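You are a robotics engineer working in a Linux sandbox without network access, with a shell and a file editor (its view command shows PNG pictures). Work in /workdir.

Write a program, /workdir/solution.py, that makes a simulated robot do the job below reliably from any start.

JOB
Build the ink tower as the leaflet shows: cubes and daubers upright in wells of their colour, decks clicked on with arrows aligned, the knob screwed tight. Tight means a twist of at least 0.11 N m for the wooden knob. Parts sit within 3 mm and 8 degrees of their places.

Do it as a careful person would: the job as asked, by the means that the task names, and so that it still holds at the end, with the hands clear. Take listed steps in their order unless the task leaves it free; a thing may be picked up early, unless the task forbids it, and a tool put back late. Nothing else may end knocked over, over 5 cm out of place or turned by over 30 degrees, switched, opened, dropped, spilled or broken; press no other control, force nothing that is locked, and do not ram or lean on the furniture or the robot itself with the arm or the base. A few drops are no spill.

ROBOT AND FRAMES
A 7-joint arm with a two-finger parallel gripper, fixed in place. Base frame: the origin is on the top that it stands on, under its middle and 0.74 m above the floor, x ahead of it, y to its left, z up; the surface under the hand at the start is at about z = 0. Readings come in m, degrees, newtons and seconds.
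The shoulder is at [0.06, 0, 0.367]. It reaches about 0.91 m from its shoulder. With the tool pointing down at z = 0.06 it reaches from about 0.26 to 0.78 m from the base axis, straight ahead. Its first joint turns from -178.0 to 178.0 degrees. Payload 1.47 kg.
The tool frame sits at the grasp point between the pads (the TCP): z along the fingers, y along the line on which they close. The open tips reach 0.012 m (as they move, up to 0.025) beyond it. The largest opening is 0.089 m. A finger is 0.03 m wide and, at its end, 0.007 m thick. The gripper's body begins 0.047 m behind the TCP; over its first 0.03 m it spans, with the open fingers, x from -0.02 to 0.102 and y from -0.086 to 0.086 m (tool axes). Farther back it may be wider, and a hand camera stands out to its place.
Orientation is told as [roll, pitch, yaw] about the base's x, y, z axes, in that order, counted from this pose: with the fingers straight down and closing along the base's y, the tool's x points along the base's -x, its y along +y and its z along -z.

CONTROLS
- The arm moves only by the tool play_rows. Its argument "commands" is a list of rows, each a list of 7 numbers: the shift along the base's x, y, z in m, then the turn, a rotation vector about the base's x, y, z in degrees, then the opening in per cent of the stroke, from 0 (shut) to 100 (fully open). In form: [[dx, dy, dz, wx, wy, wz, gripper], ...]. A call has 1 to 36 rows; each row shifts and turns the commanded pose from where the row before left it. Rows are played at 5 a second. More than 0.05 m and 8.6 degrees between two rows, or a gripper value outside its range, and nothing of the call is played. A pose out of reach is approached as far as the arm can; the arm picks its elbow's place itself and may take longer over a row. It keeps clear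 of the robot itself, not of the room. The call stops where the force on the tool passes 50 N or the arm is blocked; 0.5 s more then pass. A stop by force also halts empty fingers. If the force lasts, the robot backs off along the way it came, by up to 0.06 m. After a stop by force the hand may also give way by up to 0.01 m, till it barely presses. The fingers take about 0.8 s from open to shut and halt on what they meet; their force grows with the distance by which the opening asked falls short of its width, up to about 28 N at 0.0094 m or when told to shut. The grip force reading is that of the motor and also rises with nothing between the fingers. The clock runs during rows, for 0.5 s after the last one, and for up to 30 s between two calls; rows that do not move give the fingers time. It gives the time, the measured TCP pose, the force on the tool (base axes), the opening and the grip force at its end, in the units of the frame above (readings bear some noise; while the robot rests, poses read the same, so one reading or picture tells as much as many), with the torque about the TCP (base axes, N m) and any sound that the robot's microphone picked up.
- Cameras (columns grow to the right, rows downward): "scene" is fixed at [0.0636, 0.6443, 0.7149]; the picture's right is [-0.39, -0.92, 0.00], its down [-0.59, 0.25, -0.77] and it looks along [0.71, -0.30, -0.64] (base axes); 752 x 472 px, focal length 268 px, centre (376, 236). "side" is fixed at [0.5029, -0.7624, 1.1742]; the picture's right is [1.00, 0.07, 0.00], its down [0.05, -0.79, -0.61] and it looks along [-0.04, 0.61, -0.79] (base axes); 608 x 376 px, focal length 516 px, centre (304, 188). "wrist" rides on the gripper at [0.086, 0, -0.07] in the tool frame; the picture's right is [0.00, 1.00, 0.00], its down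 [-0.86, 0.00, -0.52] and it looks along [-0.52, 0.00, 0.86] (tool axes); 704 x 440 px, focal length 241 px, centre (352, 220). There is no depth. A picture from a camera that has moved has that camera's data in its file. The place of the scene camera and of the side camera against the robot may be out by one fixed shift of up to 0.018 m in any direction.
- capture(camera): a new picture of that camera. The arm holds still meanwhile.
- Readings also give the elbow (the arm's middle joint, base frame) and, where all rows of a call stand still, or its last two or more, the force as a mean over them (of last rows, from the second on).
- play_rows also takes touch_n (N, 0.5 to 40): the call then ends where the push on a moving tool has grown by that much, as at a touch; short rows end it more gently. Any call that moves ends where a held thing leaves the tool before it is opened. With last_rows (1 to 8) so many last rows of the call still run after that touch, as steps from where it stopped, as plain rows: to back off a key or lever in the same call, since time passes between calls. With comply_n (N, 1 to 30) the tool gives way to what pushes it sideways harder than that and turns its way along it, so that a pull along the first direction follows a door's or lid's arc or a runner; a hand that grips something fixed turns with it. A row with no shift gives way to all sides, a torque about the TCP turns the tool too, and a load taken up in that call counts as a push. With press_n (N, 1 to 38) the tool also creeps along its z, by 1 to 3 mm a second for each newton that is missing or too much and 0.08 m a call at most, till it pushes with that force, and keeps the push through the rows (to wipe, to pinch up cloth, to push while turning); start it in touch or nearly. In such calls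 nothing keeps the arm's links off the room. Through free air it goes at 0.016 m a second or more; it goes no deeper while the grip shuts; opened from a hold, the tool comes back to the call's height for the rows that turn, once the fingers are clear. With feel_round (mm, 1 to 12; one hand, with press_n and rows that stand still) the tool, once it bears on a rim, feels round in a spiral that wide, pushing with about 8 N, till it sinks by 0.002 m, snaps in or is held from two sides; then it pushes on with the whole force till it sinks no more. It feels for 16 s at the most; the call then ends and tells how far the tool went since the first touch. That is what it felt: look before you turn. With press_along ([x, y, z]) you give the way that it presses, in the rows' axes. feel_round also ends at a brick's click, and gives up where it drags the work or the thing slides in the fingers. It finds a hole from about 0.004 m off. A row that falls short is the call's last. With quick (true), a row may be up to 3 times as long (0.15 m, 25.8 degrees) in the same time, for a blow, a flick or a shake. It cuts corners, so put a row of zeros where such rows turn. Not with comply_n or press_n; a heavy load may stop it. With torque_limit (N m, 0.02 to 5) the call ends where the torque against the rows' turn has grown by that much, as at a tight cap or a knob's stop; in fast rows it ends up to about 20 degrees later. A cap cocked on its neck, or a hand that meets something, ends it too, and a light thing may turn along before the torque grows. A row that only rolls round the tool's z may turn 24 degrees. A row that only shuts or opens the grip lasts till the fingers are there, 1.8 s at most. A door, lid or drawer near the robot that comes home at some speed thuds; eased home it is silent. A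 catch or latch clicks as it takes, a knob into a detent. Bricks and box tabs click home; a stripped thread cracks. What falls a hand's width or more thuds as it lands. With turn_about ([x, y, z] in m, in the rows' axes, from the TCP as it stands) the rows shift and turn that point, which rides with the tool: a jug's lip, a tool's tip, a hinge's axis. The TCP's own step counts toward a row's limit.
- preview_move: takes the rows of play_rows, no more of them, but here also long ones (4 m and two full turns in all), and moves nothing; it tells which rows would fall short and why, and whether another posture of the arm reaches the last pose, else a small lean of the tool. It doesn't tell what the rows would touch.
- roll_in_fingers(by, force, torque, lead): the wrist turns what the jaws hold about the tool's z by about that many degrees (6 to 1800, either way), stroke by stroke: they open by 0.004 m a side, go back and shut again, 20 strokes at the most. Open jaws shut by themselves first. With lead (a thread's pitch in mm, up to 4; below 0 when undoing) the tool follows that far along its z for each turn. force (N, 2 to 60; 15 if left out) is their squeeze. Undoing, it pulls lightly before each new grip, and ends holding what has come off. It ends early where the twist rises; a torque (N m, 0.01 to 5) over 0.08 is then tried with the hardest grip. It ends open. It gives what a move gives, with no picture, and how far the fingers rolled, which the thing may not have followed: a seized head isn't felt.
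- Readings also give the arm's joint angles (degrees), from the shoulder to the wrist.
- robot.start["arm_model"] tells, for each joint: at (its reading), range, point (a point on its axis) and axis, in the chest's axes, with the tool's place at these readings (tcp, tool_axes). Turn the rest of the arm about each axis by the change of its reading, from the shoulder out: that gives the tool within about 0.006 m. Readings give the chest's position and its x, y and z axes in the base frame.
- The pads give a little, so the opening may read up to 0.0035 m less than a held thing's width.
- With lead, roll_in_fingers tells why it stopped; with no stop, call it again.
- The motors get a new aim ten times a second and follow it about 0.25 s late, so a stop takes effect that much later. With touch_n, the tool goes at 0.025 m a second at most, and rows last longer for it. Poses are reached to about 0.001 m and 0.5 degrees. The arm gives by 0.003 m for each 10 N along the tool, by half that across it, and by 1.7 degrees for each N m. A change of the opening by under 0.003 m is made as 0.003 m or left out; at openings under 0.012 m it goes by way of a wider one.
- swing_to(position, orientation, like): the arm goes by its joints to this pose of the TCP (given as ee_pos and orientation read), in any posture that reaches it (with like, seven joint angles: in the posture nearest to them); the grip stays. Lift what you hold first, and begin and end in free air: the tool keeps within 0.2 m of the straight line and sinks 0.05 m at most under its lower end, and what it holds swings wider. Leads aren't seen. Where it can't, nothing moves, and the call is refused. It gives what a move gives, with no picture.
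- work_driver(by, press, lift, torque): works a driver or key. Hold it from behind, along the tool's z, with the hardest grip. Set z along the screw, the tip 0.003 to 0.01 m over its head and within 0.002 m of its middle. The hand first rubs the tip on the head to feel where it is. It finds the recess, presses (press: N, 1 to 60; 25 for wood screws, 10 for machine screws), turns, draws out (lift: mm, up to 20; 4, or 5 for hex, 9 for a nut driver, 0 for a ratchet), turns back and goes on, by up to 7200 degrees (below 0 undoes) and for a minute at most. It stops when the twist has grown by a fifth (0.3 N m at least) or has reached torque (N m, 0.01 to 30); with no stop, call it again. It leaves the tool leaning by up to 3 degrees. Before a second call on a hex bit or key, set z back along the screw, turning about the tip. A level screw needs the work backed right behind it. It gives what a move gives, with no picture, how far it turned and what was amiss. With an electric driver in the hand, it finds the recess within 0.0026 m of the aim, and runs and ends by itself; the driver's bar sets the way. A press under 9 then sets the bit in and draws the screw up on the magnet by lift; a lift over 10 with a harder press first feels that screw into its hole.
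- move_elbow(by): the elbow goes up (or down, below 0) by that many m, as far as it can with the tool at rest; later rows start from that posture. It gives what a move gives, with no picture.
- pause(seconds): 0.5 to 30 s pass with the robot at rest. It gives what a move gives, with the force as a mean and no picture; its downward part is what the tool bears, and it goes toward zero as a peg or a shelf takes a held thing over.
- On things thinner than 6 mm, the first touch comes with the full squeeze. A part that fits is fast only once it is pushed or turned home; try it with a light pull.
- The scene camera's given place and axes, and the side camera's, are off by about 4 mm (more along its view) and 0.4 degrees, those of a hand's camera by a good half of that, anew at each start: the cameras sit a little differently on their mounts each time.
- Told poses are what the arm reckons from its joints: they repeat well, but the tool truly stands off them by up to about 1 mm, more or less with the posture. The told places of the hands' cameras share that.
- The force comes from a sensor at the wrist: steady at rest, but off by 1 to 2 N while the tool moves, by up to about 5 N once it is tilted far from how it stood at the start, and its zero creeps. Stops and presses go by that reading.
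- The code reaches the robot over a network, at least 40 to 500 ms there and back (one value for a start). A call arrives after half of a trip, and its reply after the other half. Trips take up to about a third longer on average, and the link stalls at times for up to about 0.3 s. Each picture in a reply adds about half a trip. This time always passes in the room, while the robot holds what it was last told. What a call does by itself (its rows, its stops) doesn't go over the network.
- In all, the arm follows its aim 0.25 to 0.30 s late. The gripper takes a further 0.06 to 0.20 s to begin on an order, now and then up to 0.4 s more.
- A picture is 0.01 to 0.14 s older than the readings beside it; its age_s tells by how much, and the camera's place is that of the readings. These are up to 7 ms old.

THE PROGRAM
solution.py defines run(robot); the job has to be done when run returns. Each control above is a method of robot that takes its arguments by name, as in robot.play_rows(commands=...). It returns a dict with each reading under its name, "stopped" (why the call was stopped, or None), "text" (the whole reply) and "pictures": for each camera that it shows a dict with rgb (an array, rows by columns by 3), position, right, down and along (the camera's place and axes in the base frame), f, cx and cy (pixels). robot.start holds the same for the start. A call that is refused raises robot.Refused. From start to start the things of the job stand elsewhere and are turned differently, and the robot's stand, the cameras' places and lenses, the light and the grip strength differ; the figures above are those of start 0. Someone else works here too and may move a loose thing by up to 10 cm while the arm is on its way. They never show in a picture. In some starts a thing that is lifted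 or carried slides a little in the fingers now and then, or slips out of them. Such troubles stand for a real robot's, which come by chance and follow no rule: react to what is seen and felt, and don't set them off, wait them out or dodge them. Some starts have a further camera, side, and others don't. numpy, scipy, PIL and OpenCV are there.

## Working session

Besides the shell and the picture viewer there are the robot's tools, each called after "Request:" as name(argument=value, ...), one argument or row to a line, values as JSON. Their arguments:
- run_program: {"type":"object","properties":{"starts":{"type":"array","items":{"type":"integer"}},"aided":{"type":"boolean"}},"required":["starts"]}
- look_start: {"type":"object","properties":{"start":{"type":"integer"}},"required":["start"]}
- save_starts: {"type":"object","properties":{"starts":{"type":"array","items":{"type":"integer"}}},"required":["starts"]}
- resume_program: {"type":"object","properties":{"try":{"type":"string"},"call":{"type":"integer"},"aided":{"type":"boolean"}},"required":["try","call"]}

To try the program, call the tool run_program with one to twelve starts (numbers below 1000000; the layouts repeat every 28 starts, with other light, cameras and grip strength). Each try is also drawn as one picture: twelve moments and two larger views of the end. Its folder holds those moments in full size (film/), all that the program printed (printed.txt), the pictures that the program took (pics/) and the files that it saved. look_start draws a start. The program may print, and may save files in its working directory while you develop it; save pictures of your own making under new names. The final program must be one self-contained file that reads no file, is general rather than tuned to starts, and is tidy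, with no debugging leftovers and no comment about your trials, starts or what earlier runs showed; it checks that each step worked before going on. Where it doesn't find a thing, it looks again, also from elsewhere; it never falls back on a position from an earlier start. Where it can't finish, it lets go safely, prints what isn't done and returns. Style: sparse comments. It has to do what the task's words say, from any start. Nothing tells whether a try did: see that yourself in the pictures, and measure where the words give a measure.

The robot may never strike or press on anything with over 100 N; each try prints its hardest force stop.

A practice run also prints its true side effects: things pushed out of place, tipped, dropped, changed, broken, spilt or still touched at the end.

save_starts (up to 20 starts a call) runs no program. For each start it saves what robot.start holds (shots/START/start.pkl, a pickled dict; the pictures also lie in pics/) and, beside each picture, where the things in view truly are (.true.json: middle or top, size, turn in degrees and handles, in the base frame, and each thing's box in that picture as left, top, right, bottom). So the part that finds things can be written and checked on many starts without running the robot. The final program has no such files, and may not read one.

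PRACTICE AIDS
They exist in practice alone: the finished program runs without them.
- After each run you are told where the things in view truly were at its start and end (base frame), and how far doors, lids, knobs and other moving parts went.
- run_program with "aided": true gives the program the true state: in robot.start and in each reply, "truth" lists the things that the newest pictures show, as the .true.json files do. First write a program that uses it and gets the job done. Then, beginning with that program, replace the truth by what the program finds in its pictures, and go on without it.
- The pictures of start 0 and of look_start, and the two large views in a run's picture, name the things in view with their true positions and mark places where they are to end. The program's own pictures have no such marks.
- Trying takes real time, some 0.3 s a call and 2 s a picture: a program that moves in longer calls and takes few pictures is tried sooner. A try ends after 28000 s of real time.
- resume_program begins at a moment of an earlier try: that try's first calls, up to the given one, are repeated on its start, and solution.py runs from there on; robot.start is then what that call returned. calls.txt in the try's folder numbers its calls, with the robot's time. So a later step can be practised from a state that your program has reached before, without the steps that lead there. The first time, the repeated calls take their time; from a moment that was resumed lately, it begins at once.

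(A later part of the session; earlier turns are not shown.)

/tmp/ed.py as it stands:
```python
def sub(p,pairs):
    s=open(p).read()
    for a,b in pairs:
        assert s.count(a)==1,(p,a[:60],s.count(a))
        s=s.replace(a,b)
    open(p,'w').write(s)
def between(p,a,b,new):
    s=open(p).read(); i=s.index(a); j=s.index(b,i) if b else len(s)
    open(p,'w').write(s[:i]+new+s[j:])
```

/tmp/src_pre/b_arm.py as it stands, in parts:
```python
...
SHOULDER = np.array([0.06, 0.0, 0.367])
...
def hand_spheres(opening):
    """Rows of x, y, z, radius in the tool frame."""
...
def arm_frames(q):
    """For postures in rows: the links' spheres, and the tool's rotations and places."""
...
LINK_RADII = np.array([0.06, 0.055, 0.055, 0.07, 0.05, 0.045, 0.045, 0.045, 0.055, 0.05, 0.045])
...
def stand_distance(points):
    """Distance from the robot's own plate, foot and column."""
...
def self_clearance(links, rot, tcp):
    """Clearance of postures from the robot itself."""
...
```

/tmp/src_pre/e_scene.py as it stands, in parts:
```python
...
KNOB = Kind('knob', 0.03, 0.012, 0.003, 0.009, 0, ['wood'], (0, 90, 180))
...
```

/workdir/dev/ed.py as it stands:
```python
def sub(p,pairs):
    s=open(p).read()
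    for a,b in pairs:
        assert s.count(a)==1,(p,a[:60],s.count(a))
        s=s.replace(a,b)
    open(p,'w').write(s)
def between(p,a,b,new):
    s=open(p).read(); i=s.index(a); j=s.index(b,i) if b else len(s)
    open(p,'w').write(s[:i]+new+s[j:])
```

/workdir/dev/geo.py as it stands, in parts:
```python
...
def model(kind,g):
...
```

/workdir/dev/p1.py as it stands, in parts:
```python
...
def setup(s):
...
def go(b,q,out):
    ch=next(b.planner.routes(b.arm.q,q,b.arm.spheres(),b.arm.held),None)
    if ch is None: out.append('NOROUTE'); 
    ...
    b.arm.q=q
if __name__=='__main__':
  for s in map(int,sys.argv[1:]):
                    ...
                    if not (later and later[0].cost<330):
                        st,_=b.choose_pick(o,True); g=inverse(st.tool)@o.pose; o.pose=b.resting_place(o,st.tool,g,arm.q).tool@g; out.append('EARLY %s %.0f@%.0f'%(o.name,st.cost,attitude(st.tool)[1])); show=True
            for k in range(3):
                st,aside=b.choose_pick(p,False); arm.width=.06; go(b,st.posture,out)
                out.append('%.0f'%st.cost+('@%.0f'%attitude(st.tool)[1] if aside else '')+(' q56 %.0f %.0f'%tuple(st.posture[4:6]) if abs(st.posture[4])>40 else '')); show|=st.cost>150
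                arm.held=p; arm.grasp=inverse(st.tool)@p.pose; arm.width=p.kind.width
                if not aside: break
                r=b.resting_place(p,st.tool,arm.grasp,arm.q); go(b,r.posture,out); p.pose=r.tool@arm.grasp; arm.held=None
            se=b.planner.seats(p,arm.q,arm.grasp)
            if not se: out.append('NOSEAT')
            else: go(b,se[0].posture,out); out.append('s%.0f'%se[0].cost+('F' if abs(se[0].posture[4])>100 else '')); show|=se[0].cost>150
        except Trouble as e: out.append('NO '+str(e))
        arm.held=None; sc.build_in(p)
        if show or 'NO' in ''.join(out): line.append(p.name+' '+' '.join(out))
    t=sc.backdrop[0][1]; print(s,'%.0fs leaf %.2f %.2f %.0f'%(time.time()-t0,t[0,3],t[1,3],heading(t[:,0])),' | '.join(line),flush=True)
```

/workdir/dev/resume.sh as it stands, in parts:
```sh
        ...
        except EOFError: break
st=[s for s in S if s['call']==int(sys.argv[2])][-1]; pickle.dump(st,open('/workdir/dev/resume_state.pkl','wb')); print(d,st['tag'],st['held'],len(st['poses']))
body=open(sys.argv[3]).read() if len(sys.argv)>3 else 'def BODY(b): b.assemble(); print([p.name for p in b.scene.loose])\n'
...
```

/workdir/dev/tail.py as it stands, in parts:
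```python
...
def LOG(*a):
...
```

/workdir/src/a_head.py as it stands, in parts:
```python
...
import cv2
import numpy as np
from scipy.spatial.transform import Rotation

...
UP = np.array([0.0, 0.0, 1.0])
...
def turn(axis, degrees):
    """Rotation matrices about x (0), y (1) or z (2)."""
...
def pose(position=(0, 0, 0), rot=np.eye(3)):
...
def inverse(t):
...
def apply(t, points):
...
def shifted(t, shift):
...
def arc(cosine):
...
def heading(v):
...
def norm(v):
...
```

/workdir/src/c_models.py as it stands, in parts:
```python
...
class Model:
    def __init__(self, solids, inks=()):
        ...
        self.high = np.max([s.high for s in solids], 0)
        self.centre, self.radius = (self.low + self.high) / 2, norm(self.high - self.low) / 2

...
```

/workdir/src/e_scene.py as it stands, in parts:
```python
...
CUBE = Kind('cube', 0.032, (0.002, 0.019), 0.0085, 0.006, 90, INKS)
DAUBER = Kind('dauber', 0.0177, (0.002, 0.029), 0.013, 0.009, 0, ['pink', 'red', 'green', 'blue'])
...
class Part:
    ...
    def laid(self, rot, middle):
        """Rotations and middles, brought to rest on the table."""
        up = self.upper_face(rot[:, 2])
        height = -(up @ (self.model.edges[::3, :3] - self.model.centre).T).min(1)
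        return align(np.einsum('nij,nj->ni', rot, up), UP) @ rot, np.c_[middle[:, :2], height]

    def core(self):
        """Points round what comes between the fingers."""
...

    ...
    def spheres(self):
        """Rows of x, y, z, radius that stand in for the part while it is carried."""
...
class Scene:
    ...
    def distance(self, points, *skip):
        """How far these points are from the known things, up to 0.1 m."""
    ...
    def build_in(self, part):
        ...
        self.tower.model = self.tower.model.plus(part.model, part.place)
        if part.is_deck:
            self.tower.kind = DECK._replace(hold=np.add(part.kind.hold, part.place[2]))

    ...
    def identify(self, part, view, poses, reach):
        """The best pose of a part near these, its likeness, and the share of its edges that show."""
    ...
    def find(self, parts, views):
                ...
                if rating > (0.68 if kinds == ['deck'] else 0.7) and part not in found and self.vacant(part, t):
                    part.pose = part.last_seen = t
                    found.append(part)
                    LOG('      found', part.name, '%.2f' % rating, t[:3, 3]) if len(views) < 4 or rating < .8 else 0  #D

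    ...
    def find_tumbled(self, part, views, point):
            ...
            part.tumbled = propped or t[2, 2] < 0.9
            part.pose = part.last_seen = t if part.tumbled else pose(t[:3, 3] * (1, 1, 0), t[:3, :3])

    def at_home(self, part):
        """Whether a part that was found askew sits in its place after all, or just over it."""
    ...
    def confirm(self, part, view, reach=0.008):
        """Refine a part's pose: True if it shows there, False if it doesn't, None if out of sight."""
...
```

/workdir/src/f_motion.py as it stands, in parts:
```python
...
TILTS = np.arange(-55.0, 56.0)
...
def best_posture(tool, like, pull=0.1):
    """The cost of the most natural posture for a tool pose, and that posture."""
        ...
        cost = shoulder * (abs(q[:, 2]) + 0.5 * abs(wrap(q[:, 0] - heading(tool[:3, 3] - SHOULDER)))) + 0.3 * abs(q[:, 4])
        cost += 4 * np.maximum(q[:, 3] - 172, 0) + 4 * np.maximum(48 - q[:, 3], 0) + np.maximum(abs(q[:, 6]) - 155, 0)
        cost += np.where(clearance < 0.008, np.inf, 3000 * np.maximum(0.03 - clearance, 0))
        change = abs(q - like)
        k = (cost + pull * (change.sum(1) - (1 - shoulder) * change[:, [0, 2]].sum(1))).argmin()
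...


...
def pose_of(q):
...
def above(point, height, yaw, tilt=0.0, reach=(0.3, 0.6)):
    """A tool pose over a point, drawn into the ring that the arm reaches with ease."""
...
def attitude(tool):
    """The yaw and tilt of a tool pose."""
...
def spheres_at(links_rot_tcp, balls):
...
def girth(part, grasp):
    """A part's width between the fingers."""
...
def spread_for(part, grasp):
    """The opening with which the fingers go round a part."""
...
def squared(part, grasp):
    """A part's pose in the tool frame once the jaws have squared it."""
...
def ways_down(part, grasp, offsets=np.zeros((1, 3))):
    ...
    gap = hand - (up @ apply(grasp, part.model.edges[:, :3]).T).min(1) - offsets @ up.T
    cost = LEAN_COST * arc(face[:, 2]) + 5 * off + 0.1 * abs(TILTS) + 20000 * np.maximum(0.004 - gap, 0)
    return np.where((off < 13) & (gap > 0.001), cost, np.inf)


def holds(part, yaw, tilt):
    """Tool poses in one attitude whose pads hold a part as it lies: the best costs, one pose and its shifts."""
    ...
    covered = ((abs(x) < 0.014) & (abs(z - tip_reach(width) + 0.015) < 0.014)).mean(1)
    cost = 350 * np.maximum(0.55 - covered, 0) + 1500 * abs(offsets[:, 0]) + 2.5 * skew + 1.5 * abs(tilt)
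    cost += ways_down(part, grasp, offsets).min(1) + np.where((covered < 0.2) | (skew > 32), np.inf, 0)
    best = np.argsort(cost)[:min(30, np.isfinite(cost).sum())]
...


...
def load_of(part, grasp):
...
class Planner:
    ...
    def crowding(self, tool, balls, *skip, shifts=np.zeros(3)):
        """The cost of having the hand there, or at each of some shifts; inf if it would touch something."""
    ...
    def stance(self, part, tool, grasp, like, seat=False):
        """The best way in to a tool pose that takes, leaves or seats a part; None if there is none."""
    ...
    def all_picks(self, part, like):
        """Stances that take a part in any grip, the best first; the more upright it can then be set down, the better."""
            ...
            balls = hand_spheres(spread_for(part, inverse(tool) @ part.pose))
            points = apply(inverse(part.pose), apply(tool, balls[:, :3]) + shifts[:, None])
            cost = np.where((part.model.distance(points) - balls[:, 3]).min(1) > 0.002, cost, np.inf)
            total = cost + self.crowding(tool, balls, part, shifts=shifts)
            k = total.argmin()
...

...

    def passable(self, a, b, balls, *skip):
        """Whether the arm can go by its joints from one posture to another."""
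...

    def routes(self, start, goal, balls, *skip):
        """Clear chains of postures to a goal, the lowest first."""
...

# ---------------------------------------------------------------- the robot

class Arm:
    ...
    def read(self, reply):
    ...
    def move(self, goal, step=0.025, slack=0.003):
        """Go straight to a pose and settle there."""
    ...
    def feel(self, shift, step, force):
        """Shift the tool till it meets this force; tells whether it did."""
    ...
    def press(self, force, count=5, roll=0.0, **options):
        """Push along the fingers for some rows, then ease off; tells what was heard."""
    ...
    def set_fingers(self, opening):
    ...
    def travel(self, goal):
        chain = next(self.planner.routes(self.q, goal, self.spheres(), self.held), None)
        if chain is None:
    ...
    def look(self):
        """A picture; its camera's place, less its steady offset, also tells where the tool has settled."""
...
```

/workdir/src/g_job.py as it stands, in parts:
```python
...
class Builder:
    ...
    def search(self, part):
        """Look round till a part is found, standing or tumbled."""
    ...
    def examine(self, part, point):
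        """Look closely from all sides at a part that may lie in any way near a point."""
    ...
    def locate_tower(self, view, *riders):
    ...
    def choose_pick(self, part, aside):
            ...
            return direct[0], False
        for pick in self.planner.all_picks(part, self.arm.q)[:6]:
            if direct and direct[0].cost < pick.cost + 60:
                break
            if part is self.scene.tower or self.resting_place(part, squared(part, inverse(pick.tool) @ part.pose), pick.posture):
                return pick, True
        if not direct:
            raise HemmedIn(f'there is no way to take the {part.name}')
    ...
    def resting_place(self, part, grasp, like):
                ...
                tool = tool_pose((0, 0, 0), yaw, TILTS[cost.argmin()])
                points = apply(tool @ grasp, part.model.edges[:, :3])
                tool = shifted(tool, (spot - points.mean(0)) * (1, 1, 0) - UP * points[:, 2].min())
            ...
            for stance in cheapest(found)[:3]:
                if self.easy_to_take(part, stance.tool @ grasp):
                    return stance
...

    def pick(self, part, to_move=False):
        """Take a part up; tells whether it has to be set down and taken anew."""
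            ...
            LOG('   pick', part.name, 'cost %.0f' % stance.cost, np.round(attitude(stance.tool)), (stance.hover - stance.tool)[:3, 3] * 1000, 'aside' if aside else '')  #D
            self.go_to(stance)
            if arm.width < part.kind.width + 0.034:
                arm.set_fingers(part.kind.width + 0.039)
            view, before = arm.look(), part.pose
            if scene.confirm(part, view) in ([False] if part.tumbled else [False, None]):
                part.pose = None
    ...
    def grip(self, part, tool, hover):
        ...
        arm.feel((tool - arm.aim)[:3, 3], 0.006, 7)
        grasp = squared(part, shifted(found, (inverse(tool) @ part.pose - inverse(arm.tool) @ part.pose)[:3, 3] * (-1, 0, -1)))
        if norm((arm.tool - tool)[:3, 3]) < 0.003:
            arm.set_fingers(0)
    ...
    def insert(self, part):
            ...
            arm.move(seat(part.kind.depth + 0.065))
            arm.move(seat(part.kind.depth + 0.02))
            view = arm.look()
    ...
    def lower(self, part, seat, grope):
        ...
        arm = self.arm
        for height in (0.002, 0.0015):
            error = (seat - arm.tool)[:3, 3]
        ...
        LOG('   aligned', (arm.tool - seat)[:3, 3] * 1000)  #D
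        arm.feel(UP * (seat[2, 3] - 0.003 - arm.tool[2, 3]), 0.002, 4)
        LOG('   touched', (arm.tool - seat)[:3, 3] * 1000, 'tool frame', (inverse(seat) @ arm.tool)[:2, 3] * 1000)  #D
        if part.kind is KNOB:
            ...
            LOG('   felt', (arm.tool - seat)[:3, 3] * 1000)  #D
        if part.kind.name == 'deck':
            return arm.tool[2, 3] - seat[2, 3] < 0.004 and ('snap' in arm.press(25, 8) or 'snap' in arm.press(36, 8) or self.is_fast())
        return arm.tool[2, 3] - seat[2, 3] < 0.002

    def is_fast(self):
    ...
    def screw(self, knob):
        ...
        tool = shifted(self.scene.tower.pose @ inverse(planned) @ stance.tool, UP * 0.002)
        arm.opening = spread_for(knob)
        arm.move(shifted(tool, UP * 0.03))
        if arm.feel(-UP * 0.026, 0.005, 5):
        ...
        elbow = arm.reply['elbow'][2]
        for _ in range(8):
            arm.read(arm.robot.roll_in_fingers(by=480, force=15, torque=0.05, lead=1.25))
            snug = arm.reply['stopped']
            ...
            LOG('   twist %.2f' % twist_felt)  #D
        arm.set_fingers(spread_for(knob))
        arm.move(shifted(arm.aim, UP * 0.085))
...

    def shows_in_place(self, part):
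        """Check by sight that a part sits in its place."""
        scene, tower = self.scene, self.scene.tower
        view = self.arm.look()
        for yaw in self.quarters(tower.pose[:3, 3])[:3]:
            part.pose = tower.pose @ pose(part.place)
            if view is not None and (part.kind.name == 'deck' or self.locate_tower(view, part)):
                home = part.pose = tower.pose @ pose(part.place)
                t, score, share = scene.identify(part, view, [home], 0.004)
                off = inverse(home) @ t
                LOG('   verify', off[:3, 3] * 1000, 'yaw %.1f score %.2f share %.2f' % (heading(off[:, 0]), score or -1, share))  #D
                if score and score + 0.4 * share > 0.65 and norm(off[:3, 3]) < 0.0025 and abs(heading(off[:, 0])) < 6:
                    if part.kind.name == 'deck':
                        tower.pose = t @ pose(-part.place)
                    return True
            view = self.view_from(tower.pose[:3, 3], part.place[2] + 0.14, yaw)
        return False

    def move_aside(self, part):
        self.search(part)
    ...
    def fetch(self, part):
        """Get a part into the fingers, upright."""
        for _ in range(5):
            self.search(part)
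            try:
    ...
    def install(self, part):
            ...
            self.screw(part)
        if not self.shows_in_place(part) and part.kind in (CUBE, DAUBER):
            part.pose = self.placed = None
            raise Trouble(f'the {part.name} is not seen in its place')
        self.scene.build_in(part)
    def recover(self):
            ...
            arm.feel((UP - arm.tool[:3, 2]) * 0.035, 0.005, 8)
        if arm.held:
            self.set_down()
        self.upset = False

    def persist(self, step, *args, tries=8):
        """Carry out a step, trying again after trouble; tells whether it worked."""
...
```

```bash
cd /workdir; python - <<'E'
import sys; sys.path.insert(0,'/workdir/dev')
from ed import *
p='src/g_job.py'
sub(p,[("if scene.confirm(part, view) in ([False] if part.tumbled else [False, None]):","if scene.confirm(part, view) is False:"),
("        grasp = squared(part, shifted(found, (inverse(tool) @ part.pose - inverse(arm.tool) @ part.pose)[:3, 3] * (-1, 0, -1)))\n","        grasp = squared(part, pose(apply(inverse(arm.tool), part.pose[:3, 3]), found[:3, :3]))\n"),
("arm.move(seat(part.kind.depth + 0.02))","arm.move(seat(part.kind.depth + 0.009))"),
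("for height in (0.002, 0.0015):","for height in (0.003, 0.002):"),
("        arm.feel(UP * (seat[2, 3] - 0.003 - arm.tool[2, 3]), 0.002, 4)\n","        if not arm.feel(UP * (seat[2, 3] - 0.005 - arm.tool[2, 3]), 0.002, 4):\n            return False\n"),
("        if part.kind.name == 'deck':\n            return arm.tool[2, 3] - seat[2, 3] < 0.004 and ('snap' in arm.press(25, 8) or 'snap' in arm.press(36, 8) or self.is_fast())\n        return arm.tool[2, 3] - seat[2, 3] < 0.002\n",
"        sunk = arm.tool[2, 3] - seat[2, 3] < 0.45 * part.kind.depth\n        if part.is_deck and sunk:\n            return 'snap' in arm.press(25, 8) or 'snap' in arm.press(36, 8) or self.is_fast()\n        return sunk\n"),
("        arm.opening = spread_for(knob)\n","        spread = arm.opening = knob.kind.width + 0.014\n"),
("arm.set_fingers(spread_for(knob))","arm.set_fingers(spread)"),
("            if part.kind.name == 'deck':\n                self.make_room()","            if part.is_deck:\n                self.make_room()"),
("        for _ in range(5):\n            self.search(part)","        for _ in range(8):\n            self.search(part)"),
("        if not self.shows_in_place(part) and part.kind in (CUBE, DAUBER):\n            part.pose = self.placed = None\n","        if not self.shows_in_place(part) and part.kind in (CUBE, DAUBER):\n            self.placed = None\n"),
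("        if arm.held:\n            self.set_down()\n        self.upset","        if arm.held:\n            arm.held.tumbled = True\n            self.set_down()\n        self.upset"),
("def persist(self, step, *args, tries=8):","def persist(self, step, *args, tries=12):"),
])
between(p,'    def shows_in_place','    def move_aside','''    def shows_in_place(self, part):
        """Check by sight that a part sits in its place."""
        scene, tower = self.scene, self.scene.tower
        view, part.tumbled = self.arm.look(), False
        part.pose = tower.pose @ pose(part.place)
        if part.is_deck or self.locate_tower(view, part):
            home = part.pose = tower.pose @ pose(part.place)
            t, score, share = scene.identify(part, view, [home], 0.004)
            off = inverse(home) @ t
            LOG('   verify', off[:3, 3] * 1000, 'yaw %.1f score %.2f share %.2f' % (heading(off[:, 0]), score or -1, share))  #D
            if score and score + 0.4 * share > 0.65 and norm(off[:3, 3]) < 0.0025 and abs(heading(off[:, 0])) < 6:
                if part.is_deck:
                    tower.pose = t @ pose(-part.place)
                return True
        self.examine(part, apply(tower.pose, part.place + part.model.centre))
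        return part.pose is not None and scene.at_home(part)

''')
sub('src/e_scene.py',[('''    def core(self):''','''    def settled(self, t):
        """The pose in which the part comes to rest if it is let go just over the table."""
        rot, middle = self.laid(t[None, :3, :3], apply(t, self.model.centre)[None])
        return pose(middle[0], rot[0]) @ pose(-self.model.centre)

    def core(self):'''),
("            part.pose = part.last_seen = t if part.tumbled else pose(t[:3, 3] * (1, 1, 0), t[:3, :3])\n","            part.pose = part.last_seen = t\n"),
("(self.model.edges[::3, :3] - self.model.centre)","(self.model.hull - self.model.centre)"),
])
sub('src/c_models.py',[("        self.centre, self.radius =","        self.hull = self.edges[ConvexHull(self.edges[:, :3]).vertices, :3] if len(self.edges) else None\n        self.centre, self.radius =")])
sub('src/a_head.py',[("from scipy.spatial.transform import","from scipy.spatial import ConvexHull\nfrom scipy.spatial.transform import")])
import re
for f in ('src/f_motion.py','src/g_job.py'):
    s=open(f).read().replace('part.model.edges[:, :3]','part.model.hull'); open(f,'w').write(s)
s=open('dev/p1.py').read()
s=s.replace("g=inverse(st.tool)@o.pose; o.pose=b.resting_place(o,st.tool,g,arm.q).tool@g","g=squared(o,inverse(st.tool)@o.pose); o.pose=o.settled(b.resting_place(o,g,arm.q).tool@g)")
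s=s.replace("arm.grasp=inverse(st.tool)@p.pose;","arm.grasp=squared(p,inverse(st.tool)@p.pose);").replace("r=b.resting_place(p,st.tool,arm.grasp,arm.q); go(b,r.posture,out); p.pose=r.tool@arm.grasp;","r=b.resting_place(p,arm.grasp,arm.q); go(b,r.posture,out); p.pose=p.settled(r.tool@arm.grasp);").replace("line.append(p.name+' '+' '.join(out))","line.append(p.name+' '+' '.join(o for o in out if o[0] not in 'v'))").replace("show|=st.cost>150","show|=st.cost>200 or aside").replace("show|=se[0].cost>150","show|=se[0].cost>200")
open('dev/p1.py','w').write(s)
E
cd dev; export OMP_NUM_THREADS=1 OPENBLAS_NUM_THREADS=1; python p1.py $(seq 0 2 27) > /tmp/p1a.txt 2>&1 & python p1.py $(seq 1 2 27) > /tmp/p1b.txt 2>&1; wait; cat /tmp/p1a.txt /tmp/p1b.txt | sed 's/leaf [-0-9. ]* //' | cut -c1-260
```

```text
0 16s yellow cube 99@-15 4 s84 | knob NO there is no way to take the knob
2 39s pink cube 213@-15 4 s89 | cube deck NO there is no way to take the knob | dauber deck NO there is no way to take the knob
4 15s SHIFT | yellow cube 65@-15 4 s85 | teal cube 74@-25 6 s90
6 11s red dauber 112@-33 10 s24 | knob NO there is no way to take the knob
8 7s green cube 125@-25 8 s86 | blue cube 50@-15 4 s86
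10 9s SHIFT | red cube 220@-25 8 s93
12 9s purple cube 140@-15 4 s90 | pink dauber 75@-15 5 s15
14 30s cube deck NO there is no way to take the knob | teal cube 99@-15 4 s92 | dauber deck NO there is no way to take the knob
16 31s cube deck NO there is no way to take the knob | teal cube 220 s91 | dauber deck NO there is no way to take the knob | red dauber 55@-25 8 s17
18 9s red cube 58@-15 4 s101 | cube deck 217 s16 | blue cube 59@15 5 s102 | pink dauber 54@15 4 s13
20 36s red cube 94@25 9 s106 | cube deck NO there is no way to take the knob | yellow cube 48@-15 5 s91 | dauber deck NO there is no way to take the knob | red dauber 63@-15 5 s17 | green dauber 83@-25 7 s14
22 12s red cube 40@15 6 s104 | teal cube 42@15 5 s103 | blue cube 93@-25 9 s105
24 14s pink cube 77@-15 4 s86 | red cube 60@-15 4 s90 | purple cube 112@-25 7 s91
26 9s teal cube 164@-25 6 s93 | blue cube 82@25 7 s89
1 10s orange cube 154@25 8 s84 | blue dauber 211 s25 | knob NO there is no way to take the knob
3 5s 
5 8s teal cube 94@-15 5 s85
7 34s cube deck NO there is no way to take the knob | teal cube 132@-25 6 s86 | dauber deck NO there is no way to take the knob
9 13s orange cube 143@25 5 s100 | green cube 84@25 5 s100 | blue cube 41@15 4 s82
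11 9s SHIFT | yellow cube 42@15 4 s92 | blue cube 47@-15 4 s93 | blue dauber 48@-15 6 s19
13 37s red cube 42@-15 4 s81 | purple cube 317@-33 11 s85 | cube deck NO there is no way to take the knob | green cube 64@-15 4 s90 | dauber deck NO there is no way to take the knob | green dauber 121@-25 8 s22
15 36s red cube 96@25 8 s83 | purple cube 252@40 q56 -47 31 11 s83 | cube deck NO there is no way to take the knob | yellow cube 41@15 5 s91 | blue cube 212 s90 | dauber deck NO there is no way to take the knob
17 30s cube deck NO there is no way to take the knob | dauber deck NO there is no way to take the knob | red dauber NOROUTE 210 q56 84 -87 NOROUTE s37 | green dauber 46@-15 5 s22
19 9s dauber deck 73@25 22 s20 | red dauber 93@-25 10 s21
21 39s cube deck EARLY red dauber 65@-0 NO there is no way to take the knob | yellow cube 96@-15 4 s91 | dauber deck NO there is no way to take the knob
23 9s teal cube 81@-15 4 s86
25 33s purple cube 58@-15 4 s91 | cube deck NO there is no way to take the knob | yellow cube 83@-15 4 s81 | dauber deck NO there is no way to take the knob
27 32s purple cube 57@-15 4 s85 | blue cube 40@15 5 s85 | pink dauber 46@15 5 s10 | red dauber 226@54 17 s27
```

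```bash
cd /workdir/dev; export OMP_NUM_THREADS=1 OPENBLAS_NUM_THREADS=1; cat > /tmp/d.py <<'E'
import sys; sys.path.insert(0,'/workdir/dev')
from p1 import *
b=setup(3); p=b.scene.loose[-1]
c,t,s=holds(p,0,0); print(c[:5],s[:5]*1000)
print(p.model.hull.min(0),p.model.hull.max(0),p.model.low,p.model.high)
balls=hand_spheres(spread_for(p,inverse(t)@p.pose))
pts=apply(inverse(p.pose),apply(t,balls[:,:3])+s[:,None]); print((p.model.distance(pts)-balls[:,3]).min(1)*1000)
E
python /tmp/d.py
```

```text
[0. 0. 0. 0. 0.] [[ 0.    0.   15.66]
 [ 0.    0.   24.66]
 [ 0.    0.   21.66]
 [ 0.    0.   27.66]
 [ 0.    0.   18.66]]
[-0.02 -0.02  0.  ] [0.02 0.02 0.03] [-0.02 -0.02  0.  ] [0.02 0.02 0.03]
[-0.63  1.75 -0.19  1.29  1.75  1.75  0.96 -0.44 -0.75  1.75 -0.44  0.96  1.75  1.75 -0.75  1.07 -0.75  1.75  1.75 -0.36  1.75  1.75  1.07 -0.36 -0.75 -0.27  1.75  1.18
  1.75 -0.71]
```

```bash
cd /workdir; python - <<'E'
import sys; sys.path.insert(0,'/workdir/dev')
from ed import *
sub('src/f_motion.py',[('''            points = apply(inverse(part.pose), apply(tool, balls[:, :3]) + shifts[:, None])
            cost = np.where((part.model.distance(points) - balls[:, 3]).min(1) > 0.002, cost, np.inf)
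''','''            if part.is_deck:
                points = apply(inverse(part.pose), apply(tool, balls[:, :3]) + shifts[:, None])
                cost = np.where((part.model.distance(points) - balls[:, 3]).min(1) > 0.002, cost, np.inf)
''')])
E
cd dev; export OMP_NUM_THREADS=1 OPENBLAS_NUM_THREADS=1; python p1.py $(seq 0 2 27) > /tmp/p1a.txt 2>&1 & python p1.py $(seq 1 2 27) > /tmp/p1b.txt 2>&1; wait; cat /tmp/p1a.txt /tmp/p1b.txt | sed 's/leaf [-0-9. ]* //' | tr '|' '\n' | awk '/^[0-9]/{n=$1} /NO|EARLY|[23][0-9][0-9]|@-?[45]|knob/{print n": "$0}' | cut -c1-200
```

```text
0:  knob NOROUTE 70@-15 5 s11
2: 2 8s pink cube 213@-15 4 s89
6:  knob 49@15 5 s10
10:  red cube 220@-25 8 s93
16: 16 12s teal cube 220 s91 
18:  cube deck 217 s16 
1:  blue dauber 211 s25 
1:  knob 47@-15 6 s9
13:  purple cube 317@-33 11 s85 
15:  purple cube 252@40 q56 -47 31 11 s83 
15:  blue cube 212 s90
17: 17 11s red dauber NOROUTE 210 q56 84 -87 NOROUTE s37 
21:  red dauber NOROUTE 285@-0 NOROUTE 1 s9
25:  dauber deck 127@-47 q56 57 15 26 s10
27:  red dauber 226@54 17 s27
```

```bash
cd /workdir/dev; export OMP_NUM_THREADS=1 OPENBLAS_NUM_THREADS=1; cat > /tmp/d.py <<'E'
import sys; sys.path.insert(0,'/workdir/dev')
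import p1
from p1 import *
src=open('/workdir/dev/p1.py').read()
def go(b,q,out):
    pl=b.planner; balls=b.arm.spheres(); ch=next(pl.routes(b.arm.q,q,balls,b.arm.held),None)
    if ch is None:
        print('NOROUTE held',b.arm.held and b.arm.held.name,b.arm.q.round(),pose_of(b.arm.q)[:3,3],np.round(attitude(pose_of(b.arm.q))),'->',q.round(),pose_of(q)[:3,3],np.round(attitude(pose_of(q))),'tower',b.scene.tower.pose[:2,3])
        for a in (b.arm.q,q):
            row=[]
            for by in (0.05,0.1,0.17,0.25):
                tool=pose_of(a); yaw,tilt=attitude(tool); ease=min(by/0.2,1)
                tool=above(tool[:3,3],min(tool[2,3]+by,0.4),yaw,tilt*(1-ease),(0.2+0.14*ease,0.8-0.3*ease)); e,po=best_posture(tool,a,0.6)
                row.append('%.0f %.0f %s'%(e,pl.crowding(tool,balls,b.arm.held),po is not None and (pl.passable(a,po,balls,b.arm.held),po.round().tolist())))
            print('   ',row)
    b.arm.q=q
sys.argv=['',0,17,21]
exec(src[src.index("if __name__"):].replace("print(s,","0 and print(s,"))
E
python /tmp/d.py
```

```text
NOROUTE held None [ -2. -21.  -0. 156.  -0.  45. 100.] [ 0.38 -0.01  0.22] [78. -0.] -> [ -0.  58.  -0.  68.   4.  40. 167.] [0.8  0.01 0.12] [ 10. -15.] tower [ 0.36 -0.05]
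    ['0 0 (True, [-2.0, -26.0, -0.0, 151.0, -0.0, 55.0, 100.0])', '0 0 (True, [-2.0, -30.0, -0.0, 145.0, -0.0, 65.0, 100.0])', '0 0 (True, [-2.0, -31.0, -0.0, 135.0, -0.0, 77.0, 100.0])', '0 0 (True, [-2.0, -27.0, -0.0, 131.0, -0.0, 76.0, 100.0])']
    ['14 5 (False, [-0.0, 53.0, -0.0, 66.0, 3.0, 50.0, 168.0])', '15 0 (False, [0.0, 35.0, 0.0, 87.0, 2.0, 50.0, 169.0])', '15 0 (False, [0.0, 14.0, 0.0, 105.0, 0.0, 58.0, 170.0])', '16 0 (False, [0.0, 4.0, 0.0, 104.0, -0.0, 71.0, 170.0])']
NOROUTE held None [-63. -27.   0. 161.   0.  47.   2.] [ 0.19 -0.26  0.22] [-245.    0.] -> [ -70.   88.   83.  171.   84.  -87. -135.] [0.24 0.02 0.1 ] [-124.   -0.] tower [ 0.22 -0.29]
    ['0 0 (True, [-63.0, -33.0, 0.0, 156.0, 0.0, 57.0, 2.0])', '0 0 (True, [-63.0, -37.0, 0.0, 149.0, 0.0, 67.0, 2.0])', '0 0 (True, [-63.0, -31.0, 0.0, 135.0, 0.0, 77.0, 2.0])', '0 0 (True, [-63.0, -27.0, 0.0, 131.0, 0.0, 76.0, 2.0])']
    ['74 0 (False, [-23.0, -30.0, 40.0, 174.0, 35.0, 34.0, -73.0])', '45 0 (False, [-18.0, -30.0, 27.0, 166.0, 20.0, 43.0, -64.0])', '34 0 (False, [-15.0, -27.0, 20.0, 152.0, 11.0, 55.0, -59.0])', '31 0 (False, [-15.0, -28.0, 18.0, 138.0, 9.0, 68.0, -58.0])']
NOROUTE held red dauber [ -70.   88.   83.  171.   84.  -87. -135.] [0.24 0.02 0.1 ] [-124.   -0.] -> [ -68.  -16.   -0.  152.   -0.   44. -123.] [ 0.19 -0.31  0.22] [-125.    0.] tower [ 0.22 -0.29]
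    ['74 0 (False, [-23.0, -30.0, 40.0, 174.0, 35.0, 34.0, -73.0])', '45 0 (False, [-18.0, -30.0, 27.0, 166.0, 20.0, 43.0, -64.0])', '34 0 (False, [-15.0, -27.0, 20.0, 152.0, 11.0, 55.0, -59.0])', '31 0 (False, [-15.0, -28.0, 18.0, 138.0, 9.0, 68.0, -58.0])']
    ['0 0 (True, [-68.0, -22.0, -0.0, 147.0, -0.0, 54.0, -123.0])', '0 0 (True, [-68.0, -25.0, -0.0, 142.0, -0.0, 64.0, -123.0])', '0 0 (True, [-68.0, -27.0, -0.0, 132.0, -0.0, 76.0, -123.0])', '0 0 (True, [-68.0, -27.0, -0.0, 131.0, -0.0, 76.0, -123.0])']
NOROUTE held None [-79. -31.   0. 163.   0.  48. -20.] [ 0.11 -0.27  0.22] [-239.    0.] -> [ -74.   -9.   -0.  179.   -0.   11. -127.] [ 0.12 -0.21  0.1 ] [-127.   -0.] tower [ 0.14 -0.3 ]
    ['0 0 (True, [-79.0, -37.0, 0.0, 158.0, 0.0, 59.0, -20.0])', '0 0 (True, [-79.0, -40.0, 0.0, 152.0, 0.0, 69.0, -20.0])', '0 0 (True, [-79.0, -31.0, 0.0, 135.0, 0.0, 77.0, -20.0])', '0 0 (True, [-79.0, -27.0, 0.0, 131.0, 0.0, 76.0, -20.0])']
    ['15 0 (False, [-74.0, -25.0, -0.0, 176.0, -0.0, 29.0, -127.0])', '0 0 (False, [-74.0, -27.0, -0.0, 167.0, -0.0, 41.0, -127.0])', '0 0 (False, [-74.0, -25.0, -0.0, 152.0, -0.0, 54.0, -127.0])', '0 0 (False, [-74.0, -26.0, -0.0, 139.0, -0.0, 67.0, -127.0])']
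NOROUTE held red dauber [ -74.   -9.   -0.  179.   -0.   11. -127.] [ 0.12 -0.21  0.1 ] [-127.   -0.] -> [ -44.    0.    0.  157.   -0.   22. -134.] [ 0.3  -0.23  0.13] [-90.   0.] tower [ 0.14 -0.3 ]
    ['15 0 (False, [-74.0, -25.0, -0.0, 176.0, -0.0, 29.0, -127.0])', '0 0 (False, [-74.0, -27.0, -0.0, 167.0, -0.0, 41.0, -127.0])', '0 0 (False, [-74.0, -25.0, -0.0, 152.0, -0.0, 54.0, -127.0])', '0 0 (False, [-74.0, -26.0, -0.0, 139.0, -0.0, 67.0, -127.0])']
    ['0 0 (True, [-44.0, -10.0, -0.0, 156.0, -0.0, 34.0, -134.0])', '0 0 (True, [-44.0, -18.0, -0.0, 153.0, -0.0, 45.0, -134.0])', '0 0 (True, [-44.0, -25.0, -0.0, 146.0, -0.0, 59.0, -134.0])', '0 0 (True, [-44.0, -27.0, -0.0, 134.0, -0.0, 72.0, -134.0])']
```

```bash
cd /workdir/dev; export OMP_NUM_THREADS=1 OPENBLAS_NUM_THREADS=1; python - <<'E'
s=open('/tmp/d.py').read()
s=s.replace("for a in (b.arm.q,q):","for a in (q,) if not b.arm.held else ():").replace("(0.05,0.1,0.17,0.25)","(0.05,0.17)").replace("            print('   ',row)","").replace("                row.append(","""                fr=arm_frames(np.linspace(a,po,8)); pts=spheres_at(fr,balls); d=b.scene.distance(pts)-balls[:,3]
                print('  things',d.min(1)*1000,d.argmin(1),'links',(b.scene.distance(fr[0])-LINK_RADII).min(1)*1000,'stand',(stand_distance(pts)-balls[:,3]).min(1)*1000,'self',self_clearance(*fr)*1000)
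                row.append(""").replace("0,17,21","0,21")
open('/tmp/d.py','w').write("import numpy as np\n"+s.replace("def go(","np.set_printoptions(precision=0,linewidth=250)\ndef go("))
E
python /tmp/d.py
```

```text
NOROUTE held None [ -2. -21.  -0. 156.  -0.  45. 100.] [ 0. -0.  0.] [78. -0.] -> [ -0.  58.  -0.  68.   4.  40. 167.] [1. 0. 0.] [ 10. -15.] tower [ 0. -0.]
  things [11. 10.  9.  9.  8.  7. 11. 16.] [36 36 36 36 36 36 36 36] links [30. 30. 30. 30. 30. 30. 30. 30.] stand [535. 536. 536. 537. 537. 538. 539. 539.] self [122. 121. 121. 121. 121. 121. 120. 120.]
  things [11. 12. 23. 44. 60. 60. 60. 60.] [36 36 43 39  2  2  2  2] links [30. 30. 30. 30. 30. 30. 30. 30.] stand [535. 524. 510. 487. 461. 433. 402. 370.] self [122. 121. 121. 120. 120. 119. 118. 117.]
NOROUTE held None [-79. -31.   0. 163.   0.  48. -20.] [ 0. -0.  0.] [-239.    0.] -> [ -74.   -9.   -0.  179.   -0.   11. -127.] [ 0. -0.  0.] [-127.   -0.] tower [ 0. -0.]
  things [-1. -1. -4. -1.  6.  9.  8. 12.] [41 41 39 39 47 40 39 39] links [30. 30. 30. 30. 30. 30. 30. 30.] stand [47. 52. 55. 58. 61. 64. 67. 71.] self [29. 32. 35. 38. 40. 42. 44. 46.]
  things [-1. -5. -1. -1. 11. 28. 57. 60.] [41 47 37 39 43 51 51  2] links [30. 30. 30. 30. 30. 30. 30. 30.] stand [ 47.  70.  92. 113. 136. 159. 179. 184.] self [ 29.  51.  71.  86. 100. 100.  94.  89.]
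NOROUTE held red dauber [ -74.   -9.   -0.  179.   -0.   11. -127.] [ 0. -0.  0.] [-127.   -0.] -> [ -44.    0.    0.  157.   -0.   22. -134.] [ 0. -0.  0.] [-90.   0.] tower [ 0. -0.]
```

```bash
cd /workdir; python - <<'E'
import sys; sys.path.insert(0,'/workdir/dev')
from ed import *
p='src/f_motion.py'
between(p,'    def passable(','# ---------------------------------------------------------------- the robot','''    def passable(self, a, b, balls, held, widening):
        """Whether the arm can go by its joints from one posture to another, its clearances widening from the ends."""
        frames = arm_frames(np.linspace(a, b, int(abs(b - a).max() / 3) + 4))
        points = spheres_at(frames, balls)
        things = np.minimum((self.scene.distance(points, held) - balls[:, 3]).min(1),
                            (self.scene.distance(frames[0], held) - LINK_RADII).min(1))
        itself = np.minimum((stand_distance(points) - balls[:, 3]).min(1), self_clearance(*frames))
        height = (points[..., 2] - balls[:, 3]).min(1)
        gone, left = (norm(points - points[k]).max(1) for k in (0, -1))
        return all((gap > np.minimum(np.minimum(gap[0] + slope * gone, gap[-1] + slope * left), wanted) - 0.004).all()
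                   for gap, slope, wanted in ((things, widening, 0.028), (itself, 0, 0.03), (height, 0.1, 0.085)))

    def raised(self, q, by, ease, balls, held):
        """A higher posture, drawn by ease (0 to 1) towards an upright tool at a handy reach; None if there is none."""
        tool = pose_of(q)
        yaw, tilt = attitude(tool)
        tool = above(tool[:3, 3], min(tool[2, 3] + by, 0.4), yaw, tilt * (1 - ease), (0.14 + 0.2 * ease, 0.86 - 0.36 * ease))
        effort, posture = best_posture(tool, q, 0.6)
        return posture if effort < np.inf and self.crowding(tool, balls, held) < np.inf else None

    def route(self, start, goal, balls, held):
        """A clear chain of postures to a goal, with few and low stops; None if there is none."""
        stops = [self.raised(q, by, ease, balls, held) for by, ease in ((0.05, 0.45), (0.06, 0), (0.1, 0.65), (0.17, 0.9), (0.25, 1))
                 for q in (start, goal)]
        for widening in (0.1, 0.02):
            chains, unreached = [[start]], [q for q in stops if q is not None]
            for chain in chains:
                if self.passable(chain[-1], goal, balls, held, widening):
                    return chain[1:] + [goal]
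                clear = [self.passable(chain[-1], q, balls, held, widening) for q in unreached]
                chains += [chain + [q] for q, ok in zip(unreached, clear) if ok]
                unreached = [q for q, ok in zip(unreached, clear) if not ok]
        return None


''')
sub(p,[("chain = next(self.planner.routes(self.q, goal, self.spheres(), self.held), None)","chain = self.planner.route(self.q, goal, self.spheres(), self.held)"),
(" + np.maximum(abs(q[:, 6]) - 155, 0)\n"," + np.maximum(abs(q[:, 6]) - 155, 0)\n        cost += 3 * np.maximum(-20 - q[:, 5], 0)\n")])
sub('src/g_job.py',[('''            self.go_to(stance)
            if arm.width < part.kind.width + 0.034:
                arm.set_fingers(part.kind.width + 0.039)
''','''            opening = self.widest_opening(part, stance)
            if arm.width > opening + 0.004:
                arm.set_fingers(opening)
            self.go_to(stance)
            if arm.width < opening - 0.004:
                arm.set_fingers(opening)
'''),
('''    def pick(self, part''','''    def widest_opening(self, part, stance):
        """An opening that has room over a part and hides little of it."""
        spread = spread_for(part, inverse(stance.tool) @ part.pose)
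        return next((w for w in (spread + 0.025, spread + 0.012) if self.planner.crowding(stance.hover, hand_spheres(w)) < 40), spread)

    def pick(self, part''')])
s=open('dev/p1.py').read()
s=s.replace("next(b.planner.routes(b.arm.q,q,b.arm.spheres(),b.arm.held),None)","b.planner.route(b.arm.q,q,b.arm.spheres(),b.arm.held)").replace("arm.width=.06;","arm.width=b.widest_opening(p,st);")
open('dev/p1.py','w').write(s)
E
cd dev; export OMP_NUM_THREADS=1 OPENBLAS_NUM_THREADS=1; cat > p1.sh <<'E'
cd /workdir/dev; export OMP_NUM_THREADS=1 OPENBLAS_NUM_THREADS=1
python p1.py $(seq 0 2 27) > /tmp/p1a.txt 2>&1 & python p1.py $(seq 1 2 27) > /tmp/p1b.txt 2>&1; wait; cat /tmp/p1a.txt /tmp/p1b.txt | sed 's/leaf [-0-9. ]* //' | tr '|' '\n' | awk '/^[0-9]/{n=$1} /NO|EARLY|[23][0-9][0-9]|@-?[45]|knob|rror/{print n": "$0}' | cut -c1-200
E
bash p1.sh
```

```text
0:  knob 70@-15 5 s11
2: 2 8s pink cube 213@-15 4 s89
6:  knob 49@15 5 s10
10:  red cube 220@-25 8 s93
18:  cube deck 217 s16 
1:  blue dauber 211 s25 
1:  knob 47@-15 6 s9
13:  purple cube 317@-33 11 s85 
15:  purple cube 252@40 q56 -47 31 12 s93 
21:  red dauber 285@-0 1 s9
25:  dauber deck 127@-47 q56 57 15 26 s10
27:  red dauber 226@54 17 s27
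```

```bash
cd /workdir/dev; export OMP_NUM_THREADS=1 OPENBLAS_NUM_THREADS=1; cat > p4.py <<'E'
# offline: tumbled parts
from p1 import *
rng=np.random.default_rng(int(sys.argv[1]))
for trial in range(int(sys.argv[2])):
    s=int(rng.integers(28)); b=setup(s); sc=b.scene; arm=b.arm; t0=time.time()
    if s in (4,10,11): continue
    p=sc.loose[rng.choice([0,2,3,5,8,10,11,13,14,14])]
    while sc.loose[0] is not p: sc.build_in(sc.loose[0])
    mode=rng.choice(['table','table','near','well'])
    p.tumbled=True; home=sc.tower.pose@pose(p.place)
    if mode=='well':
        tilt=rng.uniform(3,25); R=Rotation.from_rotvec(turn(2,rng.uniform(0,360))[:,0]*np.radians(tilt)).as_matrix()@turn(2,rng.normal(0,5))
        p.pose=home@pose((*rng.normal(0,.002,2),.002+.016*np.sin(np.radians(tilt))+.008*(p.kind is KNOB)),R)
    else:
        while True:
            c=(p.last_seen[:3,3]+(home[:3,3]-p.last_seen[:3,3])*rng.uniform()+rng.normal(0,.06,3)) if mode=='table' else home[:3,3]+rng.normal(0,.06,3)
            p.pose=p.settled(pose(c,Rotation.random(random_state=rng).as_matrix()))
            if p.kind is DAUBER and p.pose[2,2]<-.5 or p.pose[2,2]>.5: continue
            pts=apply(p.pose,p.model.hull); g=sc.distance(pts,p).min()
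            if g>.001 and stand_distance(pts).min()>.005 and (mode=='table' or g<.02): break
    out=['%d %s %s r%.2f gap%.0f lean%.0f:'%(s,p.name,mode,norm((p.middle()-SHOULDER)[:2]),1000*sc.distance(apply(p.pose,p.model.hull),p).min(),arc(p.pose[2,2]))]
    try:
        for k in range(6):
            st,aside=b.choose_pick(p,False); arm.width=b.widest_opening(p,st); go(b,st.posture,out)
            if not aside: break
            arm.held=p; arm.grasp=squared(p,inverse(st.tool)@p.pose); arm.width=girth(p,arm.grasp)
            r=b.resting_place(p,arm.grasp,arm.q); go(b,r.posture,out); p.pose=p.settled(r.tool@arm.grasp); arm.held=None
            out.append('%.0f@%.0f w%.0f>@%.0f L%.0f'%(st.cost,attitude(st.tool)[1],arm.width*1000,attitude(r.tool)[1],arc((r.tool@arm.grasp)[2,2]))); p.tumbled=p.pose[2,2]<.9
    except Trouble as e: out.append('NO '+str(e))
    print(' '.join(o for o in out if o[0]!='v'),'%.0fs'%(time.time()-t0),flush=True)
E
python p4.py 1 30 > /tmp/a.txt 2>&1 & python p4.py 2 30 > /tmp/b.txt 2>&1; wait; cat /tmp/a.txt /tmp/b.txt | sort -k3,4 | cut -c1-170
```

```text
15 red cube near r0.35 gap4 lean90: 292@-33 w32>@50 L7 2s
18 purple cube near r0.48 gap1 lean90: 299@-25 w32>@55 L10 3s
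3 pink cube near r0.18 gap17 lean90: 180@-25 w32>@54 L11 2s
5 blue cube near r0.23 gap1 lean90: 566@15 w21>@15 L90 193@-25 w32>@54 L11 10s
6 pink cube near r0.18 gap7 lean90: 529@-25 w32>@-25 L90 204@-25 w32>@54 L11 6s
0 purple cube table r0.32 gap10 lean90: 222@-25 w32>@54 L11 2s
13 pink cube table r0.65 gap18 lean180: 498@-25 w32>@55 L100 181@40 w32>@-39 L11 4s
16 blue cube table r0.27 gap19 lean90: 167@-33 w32>@55 L2 2s
16 blue cube table r0.59 gap26 lean90: 196@-25 w32>@54 L11 2s
16 yellow cube table r0.10 gap28 lean90: NO there is no way to take the yellow cube 3s
17 blue cube table r0.33 gap100 lean180: 483@-25 w32>@55 L100 234@-25 w32>@54 L11 9s
17 yellow cube table r0.28 gap59 lean90: 135@-25 w32>@54 L11 2s
2 red cube table r0.31 gap26 lean90: 125@-25 w32>@54 L11 2s
23 pink cube table r0.26 gap17 lean90: 191@-25 w32>@54 L11 2s
23 purple cube table r0.30 gap4 lean180: NOROUTE NOROUTE 714@40 w32>@-43 L97 290@-25 w32>@54 L11 11s
23 purple cube table r0.32 gap28 lean90: 161@-25 w32>@54 L11 2s
24 red cube table r0.17 gap100 lean90: NO there is no way to take the red cube 1s
26 purple cube table r0.17 gap1 lean90: 316@-40 w32>@46 L4 2s
26 purple cube table r0.35 gap100 lean90: NOROUTE 223@-25 w32>@54 L11 2s
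26 yellow cube table r0.28 gap55 lean90: 236@-25 w32>@54 L11 2s
26 yellow cube table r0.32 gap31 lean90: 149@-25 w32>@54 L11 2s
27 red cube table r0.21 gap25 lean90: 244@-25 w32>@54 L11 2s
7 red cube table r0.35 gap49 lean90: 130@-25 w32>@54 L11 2s
8 purple cube table r0.25 gap62 lean90: 162@-25 w32>@54 L11 2s
8 yellow cube table r0.41 gap100 lean90: 193@-25 w32>@54 L11 2s
14 pink cube well r0.29 gap-3 lean12: 86@-0 w32>@-4 L0 1s
15 pink cube well r0.49 gap-3 lean19: 44@-0 w32>@-18 L0 1s
15 yellow cube well r0.48 gap-3 lean17: 96@-0 w32>@15 L2 2s
16 yellow cube well r0.24 gap-3 lean18: 126@-0 w32>@17 L1 2s
17 blue cube well r0.32 gap-1 lean19: 94@-0 w32>@13 L1 1s
2 pink cube well r0.29 gap-3 lean23: 70@-0 w32>@-23 L0 2s
20 yellow cube well r0.31 gap-3 lean24: 50@-15 w32>@9 L0 1s
7 red cube well r0.28 gap-2 lean20: 76@-0 w32>@-19 L1 1s
1 pink dauber near r0.30 gap18 lean90: 142@-25 w18>@55 L10 2s
15 red dauber near r0.39 gap3 lean90: 507@-15 w18>@-13 L92 312@-25 w18>@55 L10 12s
19 blue dauber near r0.31 gap4 lean90: 258@-33 w18>@55 L2 3s
22 pink dauber near r0.27 gap13 lean90: NOROUTE 541@-15 w40>@-0 L90 227@-25 w18>@55 L10 10s
3 pink dauber near r0.18 gap12 lean90: NOROUTE NOROUTE 796@25 w40>@-0 L90 219@-25 w18>@55 L10 13s
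14 pink dauber table r0.27 gap14 lean90: 210@47 w18>@-42 L1 2s
21 red dauber table r0.18 gap100 lean90: 348@54 w18>@-36 L0 3s
22 red dauber table r0.39 gap25 lean90: 401@-0 w18>@-0 L90 180@47 w18>@-42 L1 5s
24 blue dauber table r0.32 gap100 lean90: 153@-25 w18>@55 L10 1s
24 pink dauber table r0.50 gap35 lean90: 410@-0 w40>@-0 L90 202@-25 w18>@55 L10 6s
26 blue dauber table r0.24 gap21 lean90: 496@-25 w40>@-0 L90 189@-25 w18>@55 L10 9s
13 pink dauber well r0.42 gap-4 lean6: 20@-0 w18>@-6 L0 2s
15 red dauber well r0.46 gap-4 lean17: 46@-0 w18>@15 L0 2s
18 pink dauber well r0.38 gap-4 lean11: 16@-0 w18>@-11 L0 2s
5 pink dauber well r0.29 gap-4 lean22: 92@-0 w18>@-19 L0 2s
8 red dauber well r0.34 gap-4 lean5: 33@-0 w18>@-5 L0 2s
26 knob table r0.32 gap80 lean90: 260@-33 w30>@55 L2 5s
22 knob table r0.35 gap24 lean90: 113@-33 w30>@55 L2 2s
21 knob table r0.37 gap11 lean90: 125@-40 w30>@50 L0 2s
18 knob table r0.63 gap100 lean90: 220@-25 w30>@55 L10 2s
14 knob well r0.33 gap4 lean10: 12@-0 w30>@10 L0 2s
```

```bash
cd /workdir; python - <<'E'
import sys; sys.path.insert(0,'/workdir/dev')
from ed import *
sub('src/f_motion.py',[("+ 5 * off + 0.1 * abs(TILTS) +","+ 8 * off + 0.6 * abs(TILTS) +"),("+ 2.5 * skew + 1.5 * abs(tilt)\n","+ 2.5 * skew + 0.9 * abs(tilt) + 120 * abs(grasp[1, 2])\n")])
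sub('src/g_job.py',[('''            if part is self.scene.tower or self.resting_place(part, squared(part, inverse(pick.tool) @ part.pose), pick.posture):
                return pick, True
''','''            grasp = squared(part, inverse(pick.tool) @ part.pose)
            if self.planner.route(self.arm.q, pick.posture, hand_spheres(self.widest_opening(part, pick)), None) \\
                    and (part is self.scene.tower or self.resting_place(part, grasp, pick.posture)):
                return pick, True
'''),
("        for pick in self.planner.all_picks(part, self.arm.q)[:6]:","        for pick in self.planner.all_picks(part, self.arm.q)[:8]:"),
('''            return None
        for spot in self.free_spots(part):''','''            return None
        balls = np.vstack([hand_spheres(girth(part, grasp)), load_of(part, grasp)])
        for spot in self.free_spots(part):'''),
("                if self.easy_to_take(part, stance.tool @ grasp):","                if self.planner.route(like, stance.posture, balls, part) and self.easy_to_take(part, stance.tool @ grasp):")])
E
cd dev;  export OMP_NUM_THREADS=1 OPENBLAS_NUM_THREADS=1; python p4.py 1 30 > /tmp/a.txt 2>&1 & python p4.py 2 30 > /tmp/b.txt 2>&1; wait; cat /tmp/a.txt /tmp/b.txt | sort -k3,4 | grep -v ' well ' | cut -c1-170 | awk '/NO|L90|L9[0-9]|L1[0-9]|dauber|knob/'
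```

```text
3 pink cube near r0.18 gap17 lean90: 223@-25 w32>@55 L10 2s
5 blue cube near r0.23 gap1 lean90: 684@15 w21>@15 L90 229@-33 w32>@55 L2 13s
6 pink cube near r0.18 gap7 lean90: 526@-25 w32>@-25 L90 247@-25 w32>@55 L10 7s
13 pink cube table r0.65 gap18 lean180: 534@-33 w32>@55 L92 220@40 w32>@-41 L9 6s
16 blue cube table r0.59 gap26 lean90: 239@-25 w32>@55 L10 2s
16 yellow cube table r0.10 gap28 lean90: NO there is no way to take the yellow cube 3s
17 blue cube table r0.33 gap100 lean180: 505@-33 w32>@55 L92 277@-25 w32>@55 L10 12s
23 pink cube table r0.26 gap17 lean90: 246@-25 w32>@55 L10 2s
23 purple cube table r0.30 gap4 lean180: 776@-25 w32>@55 L100 279@-25 w32>@55 L10 12s
23 purple cube table r0.32 gap28 lean90: 204@-25 w32>@55 L10 2s
24 red cube table r0.17 gap100 lean90: NO there is no way to take the red cube 1s
26 yellow cube table r0.32 gap31 lean90: 192@-25 w32>@55 L10 2s
1 pink dauber near r0.30 gap18 lean90: 179@-33 w18>@55 L2 2s
15 red dauber near r0.39 gap3 lean90: 517@-15 w18>@-13 L92 341@-33 w18>@55 L2 11s
19 blue dauber near r0.31 gap4 lean90: 266@54 w18>@-36 L0 4s
22 pink dauber near r0.27 gap13 lean90: 579@-25 w18>@-23 L92 284@-33 w18>@55 L2 15s
3 pink dauber near r0.18 gap12 lean90: NO there is no way to take the pink dauber 9s
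14 pink dauber table r0.27 gap14 lean90: 206@47 w18>@-42 L1 3s
21 red dauber table r0.18 gap100 lean90: 334@54 w18>@-36 L0 4s
22 red dauber table r0.39 gap25 lean90: 401@-0 w18>@-0 L90 176@47 w18>@-42 L1 7s
24 blue dauber table r0.32 gap100 lean90: 169@-33 w18>@55 L2 1s
24 pink dauber table r0.50 gap35 lean90: 410@-0 w18>@-0 L90 237@-25 w18>@55 L10 8s
26 blue dauber table r0.24 gap21 lean90: 601@-25 w40>@-0 L90 209@-33 w18>@55 L2 13s
26 knob table r0.32 gap80 lean90: 274@-33 w30>@55 L2 8s
22 knob table r0.35 gap24 lean90: 116@-40 w30>@50 L0 3s
21 knob table r0.37 gap11 lean90: 126@-40 w30>@50 L0 2s
18 knob table r0.63 gap100 lean90: 263@-25 w30>@55 L10 2s
```

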